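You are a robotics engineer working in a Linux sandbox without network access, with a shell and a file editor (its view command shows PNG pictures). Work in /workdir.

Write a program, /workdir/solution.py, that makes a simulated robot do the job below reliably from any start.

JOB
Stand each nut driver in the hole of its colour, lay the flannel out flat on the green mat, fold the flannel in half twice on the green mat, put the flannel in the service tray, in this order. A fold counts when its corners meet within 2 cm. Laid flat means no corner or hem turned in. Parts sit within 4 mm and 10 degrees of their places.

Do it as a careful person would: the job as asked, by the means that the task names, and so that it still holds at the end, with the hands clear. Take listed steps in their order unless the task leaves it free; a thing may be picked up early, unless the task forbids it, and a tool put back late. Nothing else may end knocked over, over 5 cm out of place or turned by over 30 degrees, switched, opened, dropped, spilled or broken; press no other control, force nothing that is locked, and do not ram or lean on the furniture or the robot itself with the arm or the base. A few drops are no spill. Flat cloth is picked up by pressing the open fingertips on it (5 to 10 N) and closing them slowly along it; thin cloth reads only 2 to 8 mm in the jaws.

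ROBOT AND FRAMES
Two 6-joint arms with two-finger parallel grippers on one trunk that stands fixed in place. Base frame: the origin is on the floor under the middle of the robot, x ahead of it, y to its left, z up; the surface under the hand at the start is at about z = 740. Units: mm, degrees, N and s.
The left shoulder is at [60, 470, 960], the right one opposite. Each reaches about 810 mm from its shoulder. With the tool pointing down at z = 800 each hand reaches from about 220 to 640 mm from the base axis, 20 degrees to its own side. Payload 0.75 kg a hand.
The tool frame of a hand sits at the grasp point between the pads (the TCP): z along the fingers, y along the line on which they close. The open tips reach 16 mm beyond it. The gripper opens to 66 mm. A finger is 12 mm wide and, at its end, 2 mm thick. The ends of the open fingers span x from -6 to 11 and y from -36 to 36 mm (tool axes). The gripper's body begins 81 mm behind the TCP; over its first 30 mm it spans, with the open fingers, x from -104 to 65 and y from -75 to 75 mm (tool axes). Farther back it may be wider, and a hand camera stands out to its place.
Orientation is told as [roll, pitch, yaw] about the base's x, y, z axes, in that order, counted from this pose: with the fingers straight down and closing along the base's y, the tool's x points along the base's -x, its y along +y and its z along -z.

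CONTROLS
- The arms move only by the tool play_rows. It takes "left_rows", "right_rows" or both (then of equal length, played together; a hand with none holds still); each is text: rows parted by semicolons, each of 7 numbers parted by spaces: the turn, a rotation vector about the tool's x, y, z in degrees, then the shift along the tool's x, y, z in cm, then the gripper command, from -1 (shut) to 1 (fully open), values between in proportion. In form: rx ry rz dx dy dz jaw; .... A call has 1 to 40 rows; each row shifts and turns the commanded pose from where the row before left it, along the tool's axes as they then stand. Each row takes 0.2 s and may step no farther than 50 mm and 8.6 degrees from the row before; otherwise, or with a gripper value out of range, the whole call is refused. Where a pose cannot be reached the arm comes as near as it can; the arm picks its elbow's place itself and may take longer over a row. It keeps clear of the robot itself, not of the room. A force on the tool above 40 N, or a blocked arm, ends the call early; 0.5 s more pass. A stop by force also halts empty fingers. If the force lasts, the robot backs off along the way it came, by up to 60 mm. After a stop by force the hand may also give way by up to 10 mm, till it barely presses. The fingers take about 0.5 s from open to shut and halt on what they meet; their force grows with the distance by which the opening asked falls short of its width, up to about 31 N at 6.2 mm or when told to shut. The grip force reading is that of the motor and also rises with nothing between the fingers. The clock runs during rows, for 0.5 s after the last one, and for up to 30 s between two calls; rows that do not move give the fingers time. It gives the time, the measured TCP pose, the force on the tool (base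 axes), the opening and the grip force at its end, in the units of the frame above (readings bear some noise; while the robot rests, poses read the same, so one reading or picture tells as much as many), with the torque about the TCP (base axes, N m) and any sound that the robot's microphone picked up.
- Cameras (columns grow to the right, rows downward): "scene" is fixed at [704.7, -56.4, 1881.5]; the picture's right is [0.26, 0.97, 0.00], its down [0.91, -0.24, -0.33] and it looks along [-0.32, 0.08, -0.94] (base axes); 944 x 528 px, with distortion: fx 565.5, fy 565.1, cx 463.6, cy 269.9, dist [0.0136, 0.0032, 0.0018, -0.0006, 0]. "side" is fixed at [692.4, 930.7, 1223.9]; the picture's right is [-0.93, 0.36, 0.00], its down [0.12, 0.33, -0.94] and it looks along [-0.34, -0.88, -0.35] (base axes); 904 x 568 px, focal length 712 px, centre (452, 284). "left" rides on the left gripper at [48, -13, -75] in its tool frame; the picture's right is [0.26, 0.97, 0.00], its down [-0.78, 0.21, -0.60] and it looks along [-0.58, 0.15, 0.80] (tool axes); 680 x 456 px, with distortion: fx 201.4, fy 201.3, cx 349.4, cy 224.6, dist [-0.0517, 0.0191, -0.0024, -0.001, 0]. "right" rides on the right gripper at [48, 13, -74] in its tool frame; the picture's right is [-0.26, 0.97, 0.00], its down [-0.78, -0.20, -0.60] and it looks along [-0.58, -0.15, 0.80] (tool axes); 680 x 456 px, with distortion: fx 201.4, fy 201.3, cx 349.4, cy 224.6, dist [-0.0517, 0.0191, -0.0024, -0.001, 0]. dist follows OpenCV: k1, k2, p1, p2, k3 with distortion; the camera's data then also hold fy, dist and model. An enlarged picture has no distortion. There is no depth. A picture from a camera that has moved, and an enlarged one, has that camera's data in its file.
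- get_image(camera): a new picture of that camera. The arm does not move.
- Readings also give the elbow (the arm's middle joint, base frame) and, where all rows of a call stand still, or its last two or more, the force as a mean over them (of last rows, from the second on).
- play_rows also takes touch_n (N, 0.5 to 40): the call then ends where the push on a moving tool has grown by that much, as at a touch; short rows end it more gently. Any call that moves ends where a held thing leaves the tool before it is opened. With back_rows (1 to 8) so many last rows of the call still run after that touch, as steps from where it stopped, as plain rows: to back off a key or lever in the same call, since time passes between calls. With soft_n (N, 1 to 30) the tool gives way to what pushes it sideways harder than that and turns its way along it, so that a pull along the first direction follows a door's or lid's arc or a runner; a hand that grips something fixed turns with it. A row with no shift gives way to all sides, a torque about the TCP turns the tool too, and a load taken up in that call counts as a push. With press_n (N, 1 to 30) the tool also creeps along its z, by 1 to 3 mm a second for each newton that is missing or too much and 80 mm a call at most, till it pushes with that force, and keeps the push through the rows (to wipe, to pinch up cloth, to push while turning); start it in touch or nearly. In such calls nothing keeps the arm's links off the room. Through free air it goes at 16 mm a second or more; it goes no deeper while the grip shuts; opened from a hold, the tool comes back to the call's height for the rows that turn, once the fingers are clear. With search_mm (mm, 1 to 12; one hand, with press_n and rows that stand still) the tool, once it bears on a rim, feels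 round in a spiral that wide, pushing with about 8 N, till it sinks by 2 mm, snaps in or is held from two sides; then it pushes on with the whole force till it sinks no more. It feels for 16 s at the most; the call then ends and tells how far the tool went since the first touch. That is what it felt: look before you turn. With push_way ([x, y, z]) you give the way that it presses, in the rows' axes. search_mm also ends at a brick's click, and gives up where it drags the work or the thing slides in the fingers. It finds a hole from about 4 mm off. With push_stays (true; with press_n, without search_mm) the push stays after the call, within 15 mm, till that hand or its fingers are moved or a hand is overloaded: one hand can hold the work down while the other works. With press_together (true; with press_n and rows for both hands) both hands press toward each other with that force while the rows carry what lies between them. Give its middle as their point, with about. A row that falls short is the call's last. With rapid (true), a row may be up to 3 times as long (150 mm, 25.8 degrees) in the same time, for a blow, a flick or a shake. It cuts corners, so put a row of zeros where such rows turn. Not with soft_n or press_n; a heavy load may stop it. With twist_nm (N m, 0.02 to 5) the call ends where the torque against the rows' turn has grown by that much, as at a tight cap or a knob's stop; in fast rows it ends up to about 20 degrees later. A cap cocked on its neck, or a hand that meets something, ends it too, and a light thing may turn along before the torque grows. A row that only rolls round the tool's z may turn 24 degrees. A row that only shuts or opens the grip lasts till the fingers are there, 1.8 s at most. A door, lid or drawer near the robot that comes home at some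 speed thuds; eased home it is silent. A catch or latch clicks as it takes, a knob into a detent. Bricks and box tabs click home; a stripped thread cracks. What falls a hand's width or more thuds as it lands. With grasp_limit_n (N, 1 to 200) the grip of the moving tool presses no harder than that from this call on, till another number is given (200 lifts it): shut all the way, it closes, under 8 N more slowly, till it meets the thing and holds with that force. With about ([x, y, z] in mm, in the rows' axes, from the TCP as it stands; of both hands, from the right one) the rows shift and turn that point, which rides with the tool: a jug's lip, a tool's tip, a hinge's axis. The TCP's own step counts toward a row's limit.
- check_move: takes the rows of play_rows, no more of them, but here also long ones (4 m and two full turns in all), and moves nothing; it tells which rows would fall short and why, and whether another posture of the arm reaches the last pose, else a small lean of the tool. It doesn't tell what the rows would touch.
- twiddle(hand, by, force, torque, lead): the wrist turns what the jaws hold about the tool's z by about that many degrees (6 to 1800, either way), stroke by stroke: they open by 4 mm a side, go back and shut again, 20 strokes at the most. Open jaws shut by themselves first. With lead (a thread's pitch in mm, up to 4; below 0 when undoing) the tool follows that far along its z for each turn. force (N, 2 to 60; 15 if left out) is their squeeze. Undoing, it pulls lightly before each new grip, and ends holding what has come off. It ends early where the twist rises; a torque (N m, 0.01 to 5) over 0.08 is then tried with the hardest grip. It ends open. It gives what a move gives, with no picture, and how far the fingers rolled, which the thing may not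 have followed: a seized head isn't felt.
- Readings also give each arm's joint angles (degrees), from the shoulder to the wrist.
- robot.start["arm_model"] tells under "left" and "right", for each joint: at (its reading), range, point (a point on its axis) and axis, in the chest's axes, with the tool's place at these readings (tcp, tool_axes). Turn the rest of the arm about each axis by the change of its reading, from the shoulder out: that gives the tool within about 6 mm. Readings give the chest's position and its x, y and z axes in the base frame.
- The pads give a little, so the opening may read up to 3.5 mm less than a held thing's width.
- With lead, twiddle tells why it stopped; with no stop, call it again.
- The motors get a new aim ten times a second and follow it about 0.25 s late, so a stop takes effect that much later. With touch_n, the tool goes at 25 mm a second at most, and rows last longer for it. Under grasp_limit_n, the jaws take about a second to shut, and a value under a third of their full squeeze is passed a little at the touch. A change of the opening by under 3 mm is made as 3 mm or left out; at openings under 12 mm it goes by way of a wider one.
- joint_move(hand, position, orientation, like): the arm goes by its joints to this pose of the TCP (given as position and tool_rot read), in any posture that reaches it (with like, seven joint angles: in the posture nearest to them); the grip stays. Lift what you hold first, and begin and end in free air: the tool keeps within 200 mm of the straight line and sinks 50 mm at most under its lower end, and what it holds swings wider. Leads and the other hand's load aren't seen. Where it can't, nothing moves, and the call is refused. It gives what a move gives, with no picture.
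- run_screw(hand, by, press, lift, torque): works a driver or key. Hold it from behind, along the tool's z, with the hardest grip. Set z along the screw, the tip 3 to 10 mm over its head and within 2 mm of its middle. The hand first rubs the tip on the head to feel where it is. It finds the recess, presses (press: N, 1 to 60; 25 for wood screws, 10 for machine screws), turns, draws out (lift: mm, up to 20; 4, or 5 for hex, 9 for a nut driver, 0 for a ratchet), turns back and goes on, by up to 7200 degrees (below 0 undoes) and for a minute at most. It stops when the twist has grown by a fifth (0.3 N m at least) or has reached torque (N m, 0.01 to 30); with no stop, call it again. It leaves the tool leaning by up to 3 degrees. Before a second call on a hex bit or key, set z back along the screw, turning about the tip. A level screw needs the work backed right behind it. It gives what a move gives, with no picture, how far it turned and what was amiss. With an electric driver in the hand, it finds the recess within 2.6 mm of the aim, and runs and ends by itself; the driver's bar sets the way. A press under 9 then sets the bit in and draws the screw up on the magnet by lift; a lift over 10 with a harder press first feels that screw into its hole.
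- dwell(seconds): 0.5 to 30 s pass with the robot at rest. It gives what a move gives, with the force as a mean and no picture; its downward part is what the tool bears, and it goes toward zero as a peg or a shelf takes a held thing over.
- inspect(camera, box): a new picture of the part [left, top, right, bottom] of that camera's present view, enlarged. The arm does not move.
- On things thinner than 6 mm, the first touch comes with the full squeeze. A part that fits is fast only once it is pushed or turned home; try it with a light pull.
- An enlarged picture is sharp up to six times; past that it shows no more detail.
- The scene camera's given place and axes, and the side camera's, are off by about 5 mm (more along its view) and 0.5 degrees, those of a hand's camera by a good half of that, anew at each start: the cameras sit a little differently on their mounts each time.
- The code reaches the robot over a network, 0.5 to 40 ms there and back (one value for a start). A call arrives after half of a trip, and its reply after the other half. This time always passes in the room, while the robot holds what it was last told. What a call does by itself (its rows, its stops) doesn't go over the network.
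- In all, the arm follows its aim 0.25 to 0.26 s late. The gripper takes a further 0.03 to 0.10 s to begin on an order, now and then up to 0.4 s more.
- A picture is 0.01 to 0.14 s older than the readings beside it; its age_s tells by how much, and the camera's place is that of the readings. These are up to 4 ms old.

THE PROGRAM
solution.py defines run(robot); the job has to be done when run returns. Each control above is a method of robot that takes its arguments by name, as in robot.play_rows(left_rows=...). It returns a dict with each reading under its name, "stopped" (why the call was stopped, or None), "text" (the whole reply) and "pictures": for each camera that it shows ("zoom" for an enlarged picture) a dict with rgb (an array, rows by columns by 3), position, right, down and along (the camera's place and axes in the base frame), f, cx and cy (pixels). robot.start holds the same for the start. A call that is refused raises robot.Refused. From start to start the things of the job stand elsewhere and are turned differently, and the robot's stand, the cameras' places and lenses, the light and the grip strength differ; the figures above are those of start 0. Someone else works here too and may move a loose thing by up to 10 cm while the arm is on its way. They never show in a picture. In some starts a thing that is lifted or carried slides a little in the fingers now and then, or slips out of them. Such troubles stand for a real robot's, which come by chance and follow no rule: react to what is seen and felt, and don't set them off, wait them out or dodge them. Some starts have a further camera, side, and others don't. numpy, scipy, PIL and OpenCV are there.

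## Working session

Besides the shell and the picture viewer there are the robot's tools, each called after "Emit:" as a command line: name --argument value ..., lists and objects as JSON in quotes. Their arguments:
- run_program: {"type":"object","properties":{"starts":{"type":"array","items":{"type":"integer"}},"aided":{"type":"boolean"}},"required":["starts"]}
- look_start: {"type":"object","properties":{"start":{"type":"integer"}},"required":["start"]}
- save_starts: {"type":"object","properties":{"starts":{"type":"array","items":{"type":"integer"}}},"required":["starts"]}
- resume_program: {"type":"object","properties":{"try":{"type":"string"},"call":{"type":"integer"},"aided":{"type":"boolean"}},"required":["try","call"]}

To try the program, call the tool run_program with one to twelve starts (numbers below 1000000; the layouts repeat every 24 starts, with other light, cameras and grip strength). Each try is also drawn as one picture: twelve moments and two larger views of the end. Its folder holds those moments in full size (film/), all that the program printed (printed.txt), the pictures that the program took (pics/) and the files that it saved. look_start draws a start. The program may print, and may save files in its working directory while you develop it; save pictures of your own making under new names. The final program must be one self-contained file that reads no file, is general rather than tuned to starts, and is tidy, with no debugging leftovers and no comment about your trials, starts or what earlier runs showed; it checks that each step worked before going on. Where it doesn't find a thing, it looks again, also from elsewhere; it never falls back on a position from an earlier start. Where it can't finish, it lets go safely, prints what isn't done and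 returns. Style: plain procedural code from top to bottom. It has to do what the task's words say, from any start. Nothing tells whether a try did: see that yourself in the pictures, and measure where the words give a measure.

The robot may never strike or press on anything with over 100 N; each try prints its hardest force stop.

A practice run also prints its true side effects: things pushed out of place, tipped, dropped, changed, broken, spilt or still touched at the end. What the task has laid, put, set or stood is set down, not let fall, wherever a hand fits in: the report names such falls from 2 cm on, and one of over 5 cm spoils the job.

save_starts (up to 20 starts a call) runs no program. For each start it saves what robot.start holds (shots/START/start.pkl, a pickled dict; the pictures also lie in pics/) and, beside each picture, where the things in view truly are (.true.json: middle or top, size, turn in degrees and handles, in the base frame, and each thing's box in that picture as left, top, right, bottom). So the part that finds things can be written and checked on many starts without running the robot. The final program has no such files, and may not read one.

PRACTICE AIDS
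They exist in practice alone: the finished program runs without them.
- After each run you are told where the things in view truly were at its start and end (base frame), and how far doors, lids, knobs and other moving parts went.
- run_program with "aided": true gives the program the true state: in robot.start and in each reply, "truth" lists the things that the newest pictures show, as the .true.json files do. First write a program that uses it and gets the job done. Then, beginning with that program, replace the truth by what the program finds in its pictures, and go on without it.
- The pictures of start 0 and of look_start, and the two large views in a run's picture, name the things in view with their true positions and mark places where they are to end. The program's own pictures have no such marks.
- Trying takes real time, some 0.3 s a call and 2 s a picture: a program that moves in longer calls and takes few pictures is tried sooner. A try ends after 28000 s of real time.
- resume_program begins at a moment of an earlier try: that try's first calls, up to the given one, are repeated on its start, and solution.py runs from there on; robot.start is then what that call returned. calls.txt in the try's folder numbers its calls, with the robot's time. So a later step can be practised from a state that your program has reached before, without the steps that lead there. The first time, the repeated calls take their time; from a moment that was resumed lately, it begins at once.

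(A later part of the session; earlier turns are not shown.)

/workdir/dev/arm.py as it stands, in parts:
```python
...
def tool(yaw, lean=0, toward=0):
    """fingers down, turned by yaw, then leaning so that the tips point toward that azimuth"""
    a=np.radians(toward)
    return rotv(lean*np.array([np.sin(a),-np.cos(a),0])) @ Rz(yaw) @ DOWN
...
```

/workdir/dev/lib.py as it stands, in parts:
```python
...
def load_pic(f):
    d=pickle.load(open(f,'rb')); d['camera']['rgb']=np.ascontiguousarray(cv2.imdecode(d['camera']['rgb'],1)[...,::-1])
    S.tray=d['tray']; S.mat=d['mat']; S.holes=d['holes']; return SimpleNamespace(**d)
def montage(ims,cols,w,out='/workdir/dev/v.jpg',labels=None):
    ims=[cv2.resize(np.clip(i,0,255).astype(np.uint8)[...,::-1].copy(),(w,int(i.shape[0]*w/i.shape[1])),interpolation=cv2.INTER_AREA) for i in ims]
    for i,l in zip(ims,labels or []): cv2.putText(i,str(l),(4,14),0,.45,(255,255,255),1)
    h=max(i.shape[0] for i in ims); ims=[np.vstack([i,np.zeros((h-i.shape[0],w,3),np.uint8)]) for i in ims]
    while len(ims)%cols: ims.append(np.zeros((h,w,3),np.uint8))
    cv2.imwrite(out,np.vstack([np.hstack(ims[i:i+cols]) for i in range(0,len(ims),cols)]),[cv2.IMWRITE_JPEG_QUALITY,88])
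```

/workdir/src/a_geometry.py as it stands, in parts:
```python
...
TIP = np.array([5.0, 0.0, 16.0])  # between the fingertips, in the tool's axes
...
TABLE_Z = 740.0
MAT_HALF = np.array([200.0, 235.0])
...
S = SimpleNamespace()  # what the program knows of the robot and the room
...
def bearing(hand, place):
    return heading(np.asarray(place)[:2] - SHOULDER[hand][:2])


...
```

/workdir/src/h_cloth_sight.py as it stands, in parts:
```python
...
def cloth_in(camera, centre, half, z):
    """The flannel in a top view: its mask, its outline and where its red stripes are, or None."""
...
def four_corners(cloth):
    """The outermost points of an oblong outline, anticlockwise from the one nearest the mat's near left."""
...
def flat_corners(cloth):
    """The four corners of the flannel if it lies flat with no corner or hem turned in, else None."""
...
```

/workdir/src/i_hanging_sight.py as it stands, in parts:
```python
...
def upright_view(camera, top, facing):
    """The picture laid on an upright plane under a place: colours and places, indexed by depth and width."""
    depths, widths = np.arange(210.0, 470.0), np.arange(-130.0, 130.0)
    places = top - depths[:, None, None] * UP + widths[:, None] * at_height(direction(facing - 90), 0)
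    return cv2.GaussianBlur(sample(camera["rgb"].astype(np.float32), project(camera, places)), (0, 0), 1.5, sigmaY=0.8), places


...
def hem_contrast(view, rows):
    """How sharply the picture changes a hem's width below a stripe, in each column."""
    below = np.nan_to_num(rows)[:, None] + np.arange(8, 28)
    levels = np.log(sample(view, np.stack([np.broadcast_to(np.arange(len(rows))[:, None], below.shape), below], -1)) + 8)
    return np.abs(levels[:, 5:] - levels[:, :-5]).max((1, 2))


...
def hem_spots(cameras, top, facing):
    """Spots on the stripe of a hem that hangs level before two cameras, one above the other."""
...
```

```bash
cd /workdir; cat src/e_survey.py src/g_standing.py
```

```text
# ---------------------------------------------------------------- getting to know the workplace

# Where a hand looks from: distance, turn of the arm, height, turn of the tool, lean.
MAT_VIEWS = ((330, -14, 900, 45, 0), (500, -8, 960, -50, 20), (420, 4, 890, -65, 0),
             (560, 6, 900, 55, 15), (300, 14, 980, -20, 0), (450, 14, 930, 75, 0))
RAIL_VIEWS = ((-110, -70, 930, 25, 5), (-70, 0, 900, -10, 15), (-110, 70, 930, -35, 5))


def add_view(views, name):
    picture = S.robot.get_image(camera=name)["pictures"][name]
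    views.append(SimpleNamespace(name=name, picture=picture, reading=S.reading.get(name), rings={}))


def look_from(views, hand, place, yaw, lean):
    """Take a calibration picture from this place or, if it is too far, from nearer by."""
    home = SHOULDER[hand][:2]
    for share in (1.0, 0.92, 0.84, 0.76):
        xy = np.clip(home + share * (place[:2] - home), [250, -620], [900, 480])
        options = postures(hand, at_height(xy, place[2]), tool_axes(yaw, lean), margin=3)
        if options:
            travel(hand, max(options, key=lambda q: q[4]), floor=880)
            settle([hand], 8.0)
            add_view(views, hand)
            return


def survey():
    """Find the mat and the holes, and calibrate arms and cameras on them."""
    everywhere = square_round(np.array([480.0, 0.0]), 300, TABLE_Z)
    views = []
    for hand in HANDS:
        anchor(hand)
    park(HANDS, everywhere)
    for _ in range(3):
        camera = take_picture("scene")
        S.mat = find_mat(camera)
        rings = np.array([middle for middle, _ in find_rings(camera, [550, 0], (400, 750))])
        if S.mat is not None and in_one_row(rings).sum() >= 3:
            break
        park(HANDS, everywhere + [-100, 0, 0])
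    else:
        raise Trouble("the mat or the tray is not to be seen")
    S.tray = tray_frame(rings[in_one_row(rings)])
    park(HANDS, mat_corners())
    add_view(views, "scene")
    for attempt in range(3):
        for hand in HANDS:
            middle = np.clip(bearing(hand, S.mat), -52, 52)
            for reach, turn, z, yaw, lean in MAT_VIEWS:
                place = SHOULDER[hand][:2] + (reach - 25 * attempt) * direction(middle + turn)
                look_from(views, hand, at_height(place, z + 25 * attempt), middle + turn + yaw, lean)
            for x, y, z, yaw, lean in RAIL_VIEWS if distance_from(hand, S.tray) < 850 else ():
                place = from_frame(S.tray, [x - 25 * attempt, y])
                look_from(views, hand, at_height(place, z), S.tray[2] + yaw, lean)
            park([hand], everywhere)
        sight_mat(views)
        fit_model(views)
        sight_mat(views)
        sight_holes(views)
        miss = fit_model(views)
        log("survey", "miss %.2f" % miss, S.mat, S.holes, S.model, S.mount, S.lag)  # DEV
        if S.holes and miss < 0.6:
            S.tray = tray_frame(np.array(list(S.holes.values())))
            return
    raise Trouble("the holes were not found, or the cameras could not be calibrated")


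def look_for_drivers():
    """Look from above for all drivers that don't stand yet."""
    park(HANDS, tray_corners(60))
    camera = take_close_up("scene", tray_corners(30))
    S.lying = {colour: find_driver(camera, colour, from_frame(S.tray, [-130, 0]), 190)
               for colour in COLOURS if colour not in S.standing}
    log("lying", {c: d and np.r_[d.middle, d.heading] for c, d in S.lying.items()})  # DEV


def search_driver(colour):
    """Look for a lying driver in the tray and round it, from above and then with the hands."""
    look_for_drivers()
    driver = S.lying[colour]
    for x, y in ((0, 0), (0, -1), (1, 0), (0, 1), (1, -1), (1, 1)):
        centre = from_frame(S.tray, [-130 + 220 * x, 220 * y])
        driver = driver or find_driver(take_close_up("scene", square_round(centre, 220, TABLE_Z)), colour, centre, 150)
    for x, y in ((-170, 0), (-170, -90), (-170, 90), (-80, 0), (-80, -90), (-80, 90), (-130, -230), (80, 0)):
        centre = from_frame(S.tray, [x, y])
        hand = min(HANDS, key=lambda hand: distance_from(hand, centre))
        options = postures(hand, at_height(centre, 900), tool_axes(bearing(hand, centre), -5), margin=2)
        if options and not driver:
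            park([other_hand(hand)], mat_corners())
            travel(hand, max(options, key=lambda q: q[4]), FULLY_OPEN)
            driver = find_driver(take_picture(hand), colour, centre, 110)
    return driver


def pick_up_driver(colour):
    """Grip a driver by its handle and lift it; returns the grip, or None."""
    driver = S.lying.get(colour)
    for _ in range(4):
        driver = driver or search_driver(colour)
        grip = driver and plan_grip(driver, colour)
        if not grip:
            return None
        hand, axes = grip.hand, tool_axes(driver.heading + grip.roll, grip.lean)
        park([other_hand(hand)], mat_corners())
        above = grip_place(driver) + 65 * UP + at_height(20 * unit(axes[:2, 0]), 0)
        travel(hand, line(hand, grip.posture, above, point=grip.point)[-1], FULLY_OPEN, 835)
        camera = take_picture(hand)
        expected, driver = driver, find_driver(camera, colour, driver.middle, 40)
        log("look", colour, expected, driver and np.r_[driver.middle - expected.middle, driver.heading])  # DEV
        if driver and length(driver.middle - expected.middle) < 12 and abs(wrap(driver.heading - expected.heading)) < 10:
            break
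    else:
        return None
    S.lying[colour] = None
    place, axes = grip_place(driver), tool_axes(driver.heading + grip.roll, grip.lean)
    move(hand, place + 28 * UP, axes, grip.point, 12, 38.0)
    settle([hand], 2.0, grip.point)
    move(hand, place, axes, grip.point, 5, touch_n=14)
    if now_at(hand, grip.point)[0][2] < place[2] + 7:
        set_opening([hand], 0.0, 1)
        set_opening([hand], 0.0, 2)
    place, axes = now_at(hand, TCP)
    grip.way = axes.T @ at_height(direction(driver.heading), 0)
    grip.tip = axes.T @ (driver.middle - place) + (DRIVER_LENGTH - HANDLE_LENGTH / 2) * grip.way
    grip.way[1] = grip.tip[1] = 0.0
    S.held = dict(vars(grip), colour=colour)  # DEV
    if not holds_driver(hand):
        set_opening([hand], 38.0)
    move(hand, aimed_at(hand)[0] + 50 * UP, step=15)
    anchor(hand)
    return grip if holds_driver(hand) else None


def holds_driver(hand):
    return 16 < width(hand) < 27


def carry_driver(grip, end):
    """Swing a held driver to a posture; returns whether it is there and still held."""
    load = [grip.tip, grip.tip - DRIVER_LENGTH * grip.way]
    for _ in range(3):
        stopped = follow({grip.hand: swing(grip.hand, S.goal[grip.hand], end, load, 12, 30)})
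        if not stopped or not holds_driver(grip.hand):
            break
        move(grip.hand, aimed_at(grip.hand)[0] + 30 * UP, step=15)
        anchor(grip.hand)
    return not stopped and holds_driver(grip.hand)


def lay_driver(colour, grip):
    """Set a held driver down in the tray, to be gripped afresh."""
    hand, low = grip.hand, laying_posture(grip, free_slot(colour))
    low = grip.posture if low is None else low
    place, axes = tool_pose(hand, low, grip.point)
    if carry_driver(grip, line(hand, low, place + 55 * UP, point=grip.point)[-1]):
        move(hand, place + 25 * UP, axes, grip.point, 10)
        move(hand, place + 2 * UP, axes, grip.point, 5, touch_n=14)
    set_opening([hand], 38.0)
    move(hand, aimed_at(hand)[0] + 50 * UP, step=15)


def lower_onto(hand, place, axes, tip):
    """Come down to a place with every joint from the same side each time, so that misses repeat."""
    high = line(hand, S.goal[hand], place + 11 * UP, axes, tip, 12)
    end = solve_near(hand, place, axes, high[-1], tip)
    back = high[-1] - end
    back = np.where(back < -0.05, -1, 1) * np.maximum(np.abs(back), 0.35)
    return follow({hand: high + [end + share * back for share in (1, 1, 0.7, 0.4, 0.15, 0)]})


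def enter_hole(grip, hole, axes):
    """Bring the socket over a hole by sight and try it; returns whether it went in."""
    hand, aim, tries = grip.hand, hole.copy(), 0
    for look in range(10):
        lower_onto(hand, at_height(aim, RAIL_Z + 4), axes, grip.tip)
        camera = take_close_up(hand, square_round(hole, 26, RAIL_Z))
        seen = holds_driver(hand) and find_socket(camera, hole)
        if not seen:
            return False
        ray = unit(at_height(seen[1], RAIL_Z) - camera["position"])
        miss = seen[0] - meet_level(camera["position"], ray, now_at(hand, grip.tip)[0][2])[:2]
        log("socket", "hole", seen[0] - hole, "miss", miss, "tip", now_at(hand, grip.tip)[0] - at_height(hole, RAIL_Z), S.size)  # DEV
        if length(miss) > 0.8 + 0.1 * look:
            aim = aim + 0.85 * miss
            if length(aim - hole) > 13:
                return False
            continue
        move(hand, at_height(aim, RAIL_Z - 13), axes, grip.tip, 4)
        height = now_at(hand, grip.tip)[0][2] - RAIL_Z
        log("tried", height, now_at(hand, grip.tip)[0] - aimed_at(hand, grip.tip)[0])  # DEV
        if height < -9.5:
            return True
        take_close_up(hand, square_round(hole, 26, RAIL_Z))  # DEV
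        grip.tip, tries = grip.tip + 0.6 * (height + 1) * grip.way, tries + 1
        if tries == 3:
            break
    return False


def stand_driver(colour, grip):
    """Stand a held driver in its hole and let go; returns whether it was let go in the hole."""
    hand, hole = grip.hand, S.holes[colour]
    plan = plan_standing(hand, hole, grip.tip, grip.way, S.goal[hand])
    if plan is None:
        return False
    axes, before = tool_pose(hand, plan[1])[1], at_height(hole - 50 * direction(S.tray[2]), RAIL_Z + 35)
    if not carry_driver(grip, line(hand, plan[1], before, axes, grip.tip)[-1]):
        return False
    move(hand, at_height(hole, RAIL_Z + 22), axes, grip.tip, 12)
    if enter_hole(grip, hole, axes):
        move(hand, at_height(aimed_at(hand, grip.tip)[0], RAIL_Z - HOLE_DEPTH + 3), axes, grip.tip, 6)
        tip = now_at(hand, grip.tip)[0]
        log("deep", tip - at_height(hole, RAIL_Z), tip - aimed_at(hand, grip.tip)[0])  # DEV
        take_close_up(hand, square_round(hole, 30, RAIL_Z))  # DEV
        if tip[2] < RAIL_Z - HOLE_DEPTH + 14 and length(tip - aimed_at(hand, grip.tip)[0]) < 11:
            set_opening([hand], 40.0)
            move(hand, aimed_at(hand)[0] - 55 * axes[:, 2], step=15)
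            S.standing.add(colour)
            return True
    move(hand, at_height(aimed_at(hand, grip.tip)[0], RAIL_Z + 30), axes, grip.tip, 8)
    anchor(hand)
    move(hand, before, axes, grip.tip, 12)
    return False


def stand_drivers():
    look_for_drivers()
    for _ in range(5):
        for colour in COLOURS:
            grip = colour not in S.standing and pick_up_driver(colour)
            if grip and not (grip.stands and stand_driver(colour, grip)):
                log("FAILED", colour, width(grip.hand))  # DEV
                if holds_driver(grip.hand):
                    lay_driver(colour, grip)
                look_for_drivers()
        if len(S.standing) == len(COLOURS):
            return
```

```bash
cd /workdir; cat > dev/t24.py <<'EOF'
exec(open('/workdir/dev/lib.py').read())
ims=[]
for run,a,b in eval(sys.argv[1]):
    fs=[f for f in sorted(glob.glob(f'/workdir/runs/{run}/c*_left.pkl')) if a<=int(f.split('/')[-1][1:4])<=b]
    ds=[load_pic(f) for f in fs]
    for f,d0,d1 in zip(fs,ds,ds[1:]):
        if abs(d0.camera['position'][2]-d1.camera['position'][2])<30: continue
        lo,hi=sorted((d0,d1),key=lambda d:d.camera['position'][2])
        top=lo.tool['right'][0]+lo.tool['right'][1]@TIP; facing=bearing('left',top)
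        spots=[s for s in hem_spots([lo.camera,hi.camera],top,facing) if s.slope<22 and abs(s.slant)<35 and s.depth>240]
        if spots:
            print(f[-25:-9], [(int(s.depth),round(float(s.contrast),2),int(s.slope)) for s in spots[::3]])
            ims.append(upright_view(lo.camera,top,facing)[0])
montage(ims,7,260)
EOF
python3 dev/t24.py "[('031_start14',5,33),('031_start0',10,45)]"
```

```text
031_start14/c006 [(342, 0.16, 20), (344, 0.15, 14), (345, 0.14, 7), (345, 0.13, 12)]
031_start14/c008 [(339, 0.12, 8), (339, 0.1, 14)]
031_start14/c010 [(359, 0.09, 21)]
031_start14/c030 [(260, 0.08, 2), (260, 0.09, 14), (359, 0.08, 20)]
031_start14/c032 [(348, 0.07, 19)]
/031_start0/c016 [(318, 0.75, 4), (320, 0.84, 5)]
/031_start0/c023 [(328, 1.62, 16), (330, 1.62, 15), (349, 1.88, 21)]
/031_start0/c024 [(242, 0.07, 21), (243, 0.07, 8), (323, 1.26, 18), (326, 1.59, 11), (328, 1.6, 8), (328, 1.63, 16)]
/031_start0/c025 [(243, 0.07, 18), (246, 0.07, 15), (325, 0.25, 9), (328, 0.45, 11), (330, 1.59, 12), (332, 1.59, 10), (333, 1.61, 15), (337, 1.67, 21)]
/031_start0/c026 [(240, 0.08, 21), (241, 0.07, 13), (325, 0.2, 11), (327, 0.26, 12), (330, 1.19, 13), (332, 1.57, 12), (333, 1.63, 15), (336, 1.65, 18), (340, 1.77, 21)]
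/031_start0/c028 [(312, 0.09, 19), (311, 0.09, 2), (313, 0.08, 3), (313, 0.09, 15)]
/031_start0/c033 [(335, 0.08, 19), (334, 0.09, 16), (334, 0.11, 17)]
/031_start0/c035 [(372, 0.11, 20), (352, 0.11, 11), (351, 0.13, 8), (352, 0.14, 9)]
/031_start0/c037 [(345, 0.12, 7), (345, 0.14, 8), (343, 0.15, 17), (321, 0.11, 1), (323, 0.11, 7), (325, 0.11, 8), (326, 0.3, 5)]
/031_start0/c039 [(339, 0.1, 21), (338, 0.11, 3), (340, 0.12, 2), (339, 0.13, 17)]
/031_start0/c041 [(338, 0.08, 2), (338, 0.1, 4), (337, 0.1, 1), (336, 0.11, 8)]
```

View /workdir/dev/v.jpg

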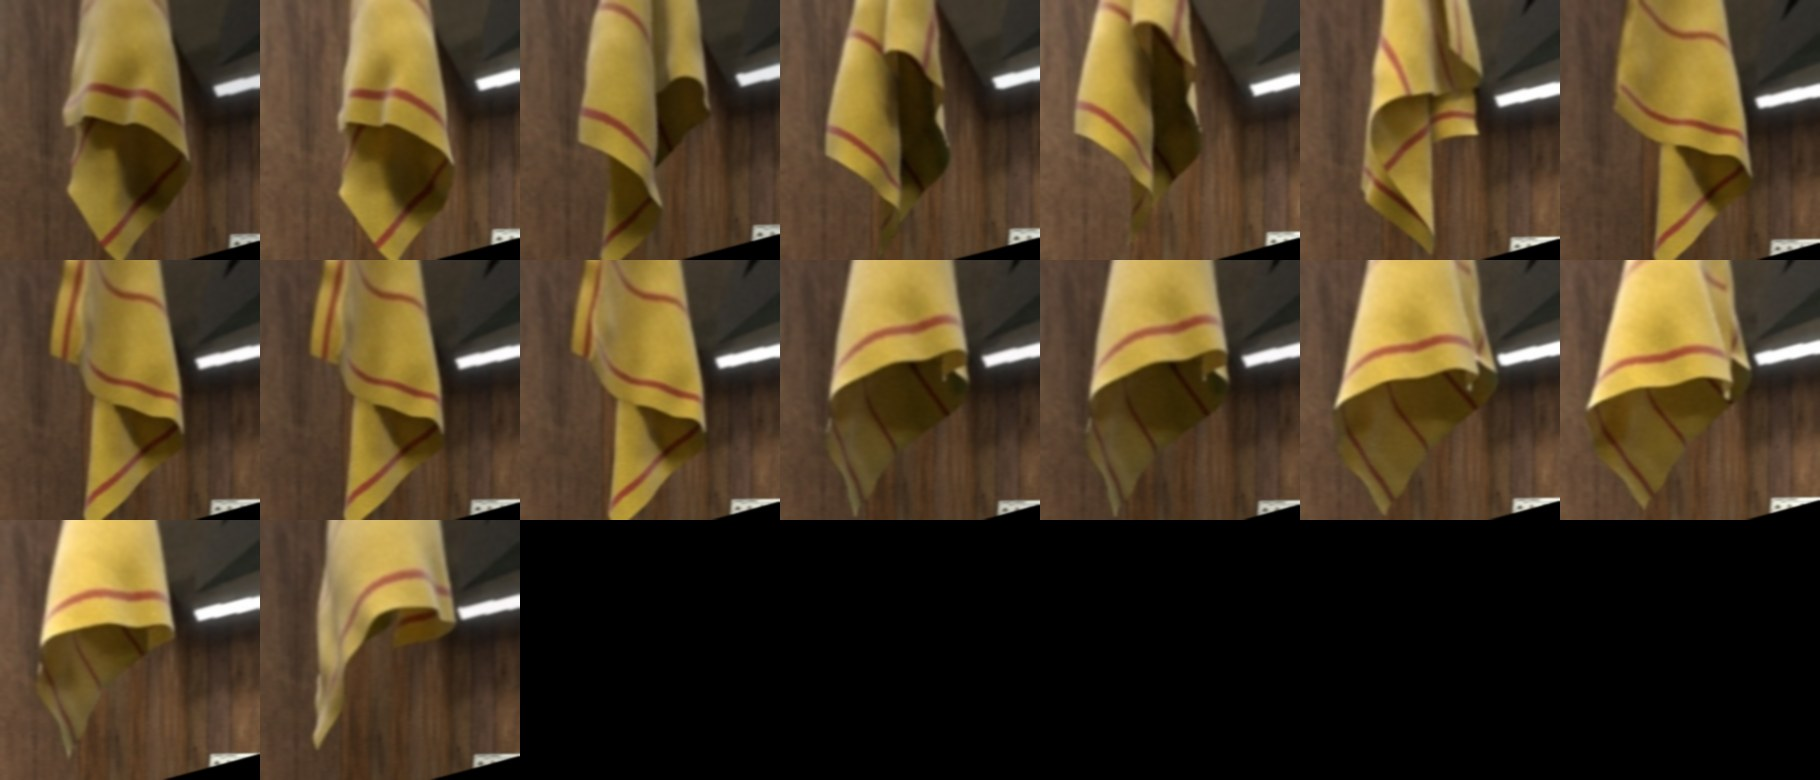

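```bash
cd /workdir; sed -i 's/np.arange(8, 28)/np.arange(8, 42)/' src/i_hanging_sight.py; python3 dev/t24.py "[('031_start14',5,33),('031_start0',27,45)]"; grep -h "SPAN\|^hem\|HANG\|HELD hem" runs/031_start*/log.txt | cut -c1-110 | head -70
```

```text
031_start14/c006 [(342, 1.61, 20), (344, 1.62, 14), (345, 1.61, 7), (345, 1.62, 12)]
031_start14/c008 [(339, 1.68, 8), (339, 1.73, 14)]
031_start14/c010 [(359, 0.54, 21)]
031_start14/c030 [(260, 0.11, 2), (260, 0.11, 14), (359, 0.66, 20)]
031_start14/c032 [(348, 0.64, 19)]
/031_start0/c028 [(312, 2.02, 19), (311, 2.08, 2), (313, 2.11, 3), (313, 2.11, 15)]
/031_start0/c033 [(335, 2.11, 19), (334, 2.11, 16), (334, 1.89, 17)]
/031_start0/c035 [(372, 1.45, 20), (352, 1.79, 11), (351, 1.79, 8), (352, 1.84, 9)]
/031_start0/c037 [(345, 1.5, 7), (345, 1.46, 8), (343, 1.36, 17), (321, 1.79, 1), (323, 1.79, 7), (325, 1.8, 8), (326, 1.83, 5)]
/031_start0/c039 [(339, 1.98, 21), (338, 1.95, 3), (340, 1.87, 2), (339, 1.46, 17)]
/031_start0/c041 [(338, 1.58, 2), (338, 1.49, 4), (337, 1.41, 1), (336, 1.41, 8)]
hem [ 340.8 -199.  1073.2] depth 320 slope 6 slant -9 contrast 0.9
hem [ 358.3 -187.2 1063.5] depth 330 slope 15 slant -8 contrast 1.6
hem [ 368.7 -187.1 1066.2] depth 328 slope 12 slant 1 contrast 1.4
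hem [ 373.4 -176.5 1064. ] depth 330 slope 11 slant 5 contrast 1.3
hem [ 373.9 -177.3 1064.3] depth 330 slope 13 slant 0 contrast 0.8
HELD hem True 1.7 lean 135
HANG [479 298   7 325]
SPAN 318.7639759078987
HANG [191 300   1  -4]
HANG [329   0 301 475]
hem [ 309.7 -181.7 1046. ] depth 356 slope 1 slant 3 contrast 0.5
hem [ 335.1 -159.6 1042.1] depth 357 slope 4 slant -18 contrast 0.7
hem [ 330.9 -156.2 1040.3] depth 359 slope 7 slant -19 contrast 0.7
HELD hem True 1.5 lean 135
HANG [379  23 250 476]
SPAN 366.39547783813407
HANG [ 30  41 271 256]
hem [ 319.5 -124.9 1047.1] depth 359 slope 3 slant 14 contrast 1.0
hem [ 398.7 -157.  1059.3] depth 340 slope 0 slant -31 contrast 1.1
hem [ 388.6 -151.8 1056.4] depth 343 slope 0 slant -30 contrast 1.1
hem [ 370.7 -152.2 1057.1] depth 342 slope 1 slant -30 contrast 0.5
HELD hem True 8.7 lean 135
HANG [482 298  22 350]
SPAN 305.08616303375766
HANG [242 285  14  32]
hem [ 398.9 -186.6 1058.9] depth 336 slope 4 slant -34 contrast 1.5
hem [ 381.6 -185.5 1059.6] depth 335 slope 5 slant -33 contrast 0.7
HELD hem True 1.5 lean 130
HANG [352   3 280 474]
SPAN 342.4718819303538
HANG [  2  17 296 274]
HANG [457 282   5 327]
hem [ 379.5  -50.  1056.1] depth 346 slope 1 slant -31 contrast 1.9
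hem [ 371.3  -51.7 1055.3] depth 345 slope 0 slant -26 contrast 1.1
HELD hem True 1.9 lean 135
HANG [ 14 361 459 257]
SPAN 360.1511515652221
HANG [ 11 -28 274 283]
hem [ 411.3 -135.7 1050.5] depth 335 slope 1 slant 11 contrast 0.8
hem [ 416.8 -130.  1050. ] depth 335 slope 1 slant -0 contrast 1.1
HELD hem True 1.6 lean 135
HANG [353  39 246 446]
SPAN 301.92390893895384
HANG [-26  29 109 249]
hem [ 441.3 -105.  1070.6] depth 316 slope 11 slant 14 contrast 1.1
hem [ 446.7 -111.6 1073.3] depth 313 slope 7 slant 3 contrast 1.2
hem [ 446.4 -109.7 1072.4] depth 314 slope 4 slant -4 contrast 1.2
HELD hem True 1.6 lean 135
HANG [330  18 292 457]
SPAN 327.0607845336567
HANG [-25   8 322 279]
SPAN 344.7081025753245
HANG [317 306 -11 -13]
HANG [ 56  56  -9 -15]
HANG [ 10  10  -9 -14]
hem [ 440.7 -125.2 1032.5] depth 357 slope 0 slant 34 contrast 1.0
hem [ 456.   -90.2 1029.4] depth 359 slope 3 slant -2 contrast 0.5
hem [ 453.8  -87.4 1028.1] depth 361 slope 4 slant -3 contrast 0.5
HELD hem True 1.5 lean 135
HANG [380   2 239 469]
SPAN 360.89651434238624
HANG [-22  12 265 292]
hem [ 448.   -56.9 1089.9] depth 305 slope 4 slant -18 contrast 0.6
hem [ 451.1  -60.1 1091.8] depth 303 slope 3 slant -18 contrast 0.4
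HELD hem True 1.8 lean 135
HANG [442 256  15 307]
SPAN 354.04860584744546
HANG [208 278  23  46]
hem [ 476.7  -83.6 1056.4] depth 337 slope 4 slant -32 contrast 1.2
hem [ 476.1  -77.  1064.1] depth 329 slope 10 slant -21 contrast 1.2
```

```bash
cd /workdir; python3 - <<'EOF'
import cv2,numpy as np,glob
ims=[]
for s in (0,3,7,10,14):
    for f in sorted(glob.glob(f'runs/031_start{s}/v*.jpg')):
        im=cv2.imread(f); cv2.putText(im,f'{s}:{f[-8:-4]}',(5,25),0,.8,(255,255,255),2); ims.append(cv2.resize(im,(230,210)))
print(len(ims))
while len(ims)%8: ims.append(ims[0]*0)
cv2.imwrite('dev/v.jpg',np.vstack([np.hstack(ims[i:i+8]) for i in range(0,len(ims),8)]))
EOF
```

```text
24
```

View /workdir/dev/v.jpg

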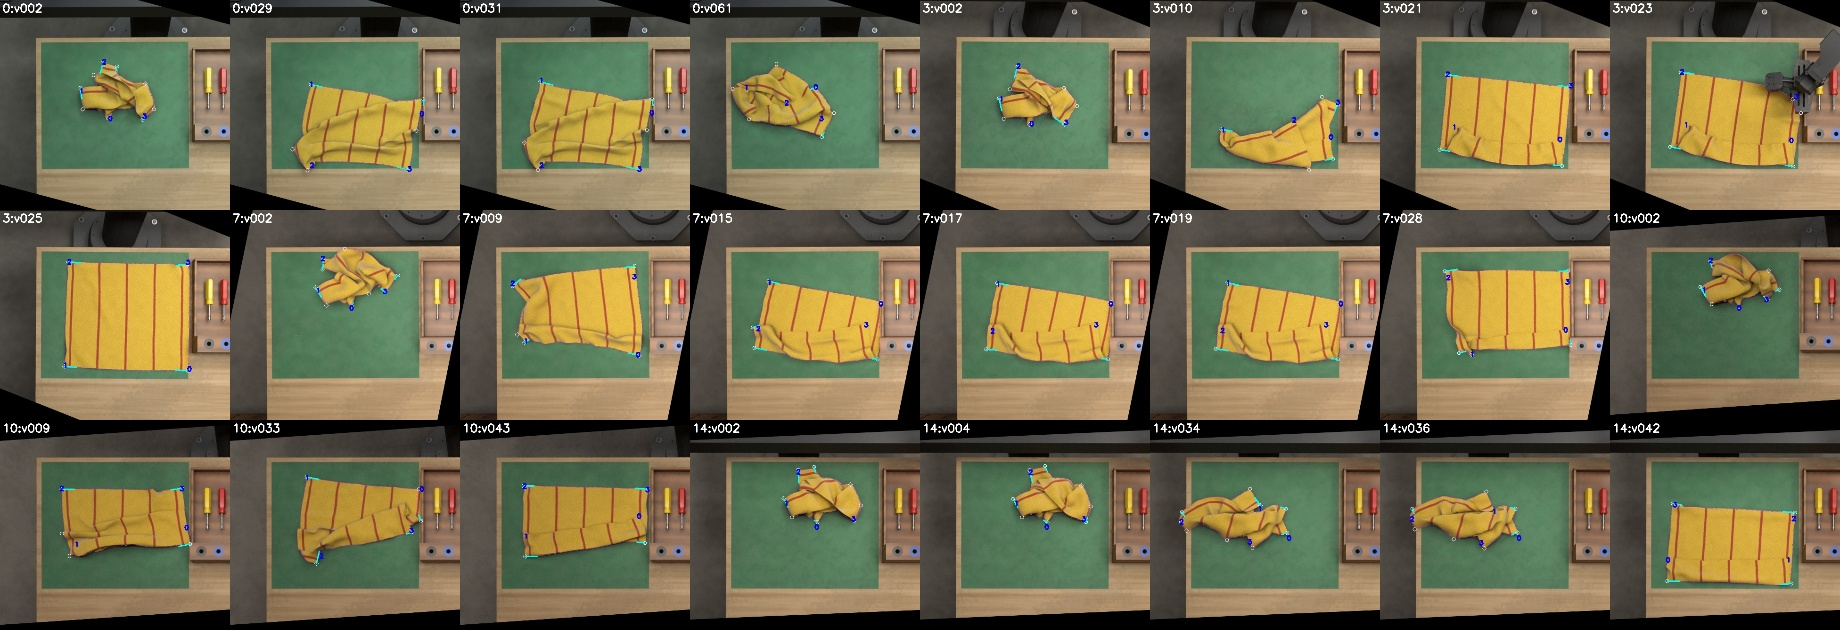

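```bash
cd /workdir; grep -A14 "SPAN 344" runs/031_start3/log.txt | cut -c1-230; tail -12 runs/031_start3/log.txt | cut -c1-230; grep "^grip" runs/031_start3/log.txt | tail -3; python3 - <<'EOF'
exec(open('/workdir/dev/lib.py').read())
d=load_pic('runs/031_start3/c025_scenez.pkl'); print(S.mat)
c=cloth_in(d.camera,S.mat[:2],MAT_HALF+130,TABLE_Z+3)
log=print
print(flat_corners(c), four_corners(c))
EOF
grep -n " 262\.\| 213\." runs/031_start3/calls.txt | cut -c1-80;  grep -n " 325\.\| 149\.9" runs/031_start10/calls.txt | cut -c1-80; nproc
```

```text
SPAN 344.7081025753245
HANG [317 306 -11 -13]
[ 391  243.4] n10  | l [ 688.8  122.6 1089. ] e[-2.4 -1.9 -4. ] q[-29  41  39   1  43  63] F[-10   5  -3] w1.9 g33 | r [ 688.1 -212.9 1086.6] e[-1.   1.3 -6.4] q[ 22  37  39   2  56 -70] F[-4 -1  1] w2.7 g8 
[ 403  248.8] n24  | l [402.3 126.3 797.2] e[-0.9  0.  -2.8] q[-45  38  82   1  62  47] F[ 8 -7 -2] w1.9 g33 | r [ 401.  -212.4  795.8] e[-0.2  0.1 -4.2] q[ 37  28 100   2  51 -55] F[ 7  5 -3] w2.7 g7 
HANG [ 56  56  -9 -15]
lay edge left [348.2 126.6 740. ] 0 [ 3.4 -0.  -9.4]
lay edge right [ 346.1 -212.1  740. ] 0 [ 3.4 -0.  -9.4]
[ 408  250.8] n7  | l [347.7 124.9 751.2] e[-0.5 -1.7 -0.8] q[-58  33 106  31  36  10] F[ 1 -2  2] w1.9 g33 | r [ 347.6 -210.6  751.5] e[ 1.4  1.5 -0.5] q[ 50  24 123 -35  23  -9] F[1 1 3] w2.7 g7 
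HANG [ 10  10  -9 -14]
[ 412  252.2] n4  | l [345.8 127.4 761. ] e[-2.5  0.8 -3. ] q[-58  31 106  29  38  12] F[ 2 -2 -4] w63.7 g0 | r [ 345.8 -212.3  761.3] e[-0.3 -0.2 -2.7] q[ 50  23 123 -32  25 -12] F[ 2  2 -5] w63.5 g0 
[ 413  253.8] n5  | l [347.1 127.4 822.3] e[-1.1  0.8 -1.7] q[-58  23 105  25  45  17] F[ 1  0 -4] w63.7 g0 | r [ 347.1 -210.5  823.4] e[ 1.   1.6 -0.6] q[ 51  13 122 -24  34 -22] F[-1  1 -5] w63.5 g0 
[ 415  257.9] n18  | l [249.3 470.  993.5] e[-0.7 -0.   3.5] q[  0 -32 129   0  83   2] F[ 5 -1  1] w63.7 g0 
[ 419  262.0] n18  | r [ 249.9 -468.8  991.8] e[-0.1  1.2  1.8] q[ -1 -32 130   3  80  -3] F[5 1 2] w63.5 g0 
   pic c025_scenez
TRUTH [[663, 156, 741], [651, -238, 741], [325, -226, 741], [327, 152, 742]] {'top_z': 754.0, 'lies_open': 0.99}
   pic c025_scenez
TRUTH [[663, 156, 741], [651, -238, 741], [325, -226, 741], [327, 152, 742]] {'top_z': 754.0, 'lies_open': 0.99}
cloth share 1.00 [(325, -229, 101, 1.0), (654, -241, 96, 1.0), (668, 152, 97, 0.99), (331, 151, 97, 0.93)]
STATE round3 t 262.0
Traceback (most recent call last):
  File "solution.py", line 2023, in run
    spread_flannel(); save_state("flat"); print("flat at", S.last["t"])
    ~~~~~~~~~~~~~~^^
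  File "solution.py", line 1961, in spread_flannel
    raise Trouble("the flannel could not be laid flat")
<run_path>.Trouble: the flannel could not be laid flat

grip right [ 586.  -197.4] yaw -4 lean 4 at [ 589.9 -196.1  743. ] w 2.4 g 32.1
grip left [448.7 138.7] yaw -92 lean 0 at [471.2 132.  742. ] w 2.2 g 33.2
grip right [ 407.3 -205.1] yaw 85 lean 0 at [ 432.1 -199.9  742.3] w 2.7 g 7.6
[492.  -80.3  -0.4]
flat? [-9.1 -9.1  3.2  2.2] dent 5.5 [ 9.  10.  10.   9.7] share 1.009
[[ 331.3  152.5]
 [ 327.3 -230.4]
 [ 653.  -242.4]
 [ 668.5  152.5]] [[ 331.3  152.5]
 [ 327.3 -230.4]
 [ 653.  -242.4]
 [ 668.5  152.5]]
127:127 213.0 s play_rows
128:128 213.0 s inspect
155:155 262.0 s play_rows
156:156 262.1 s inspect
88:88 149.9 s play_rows
89:89 149.9 s inspect
200:200 325.3 s play_rows
201:201 325.3 s inspect
2
```

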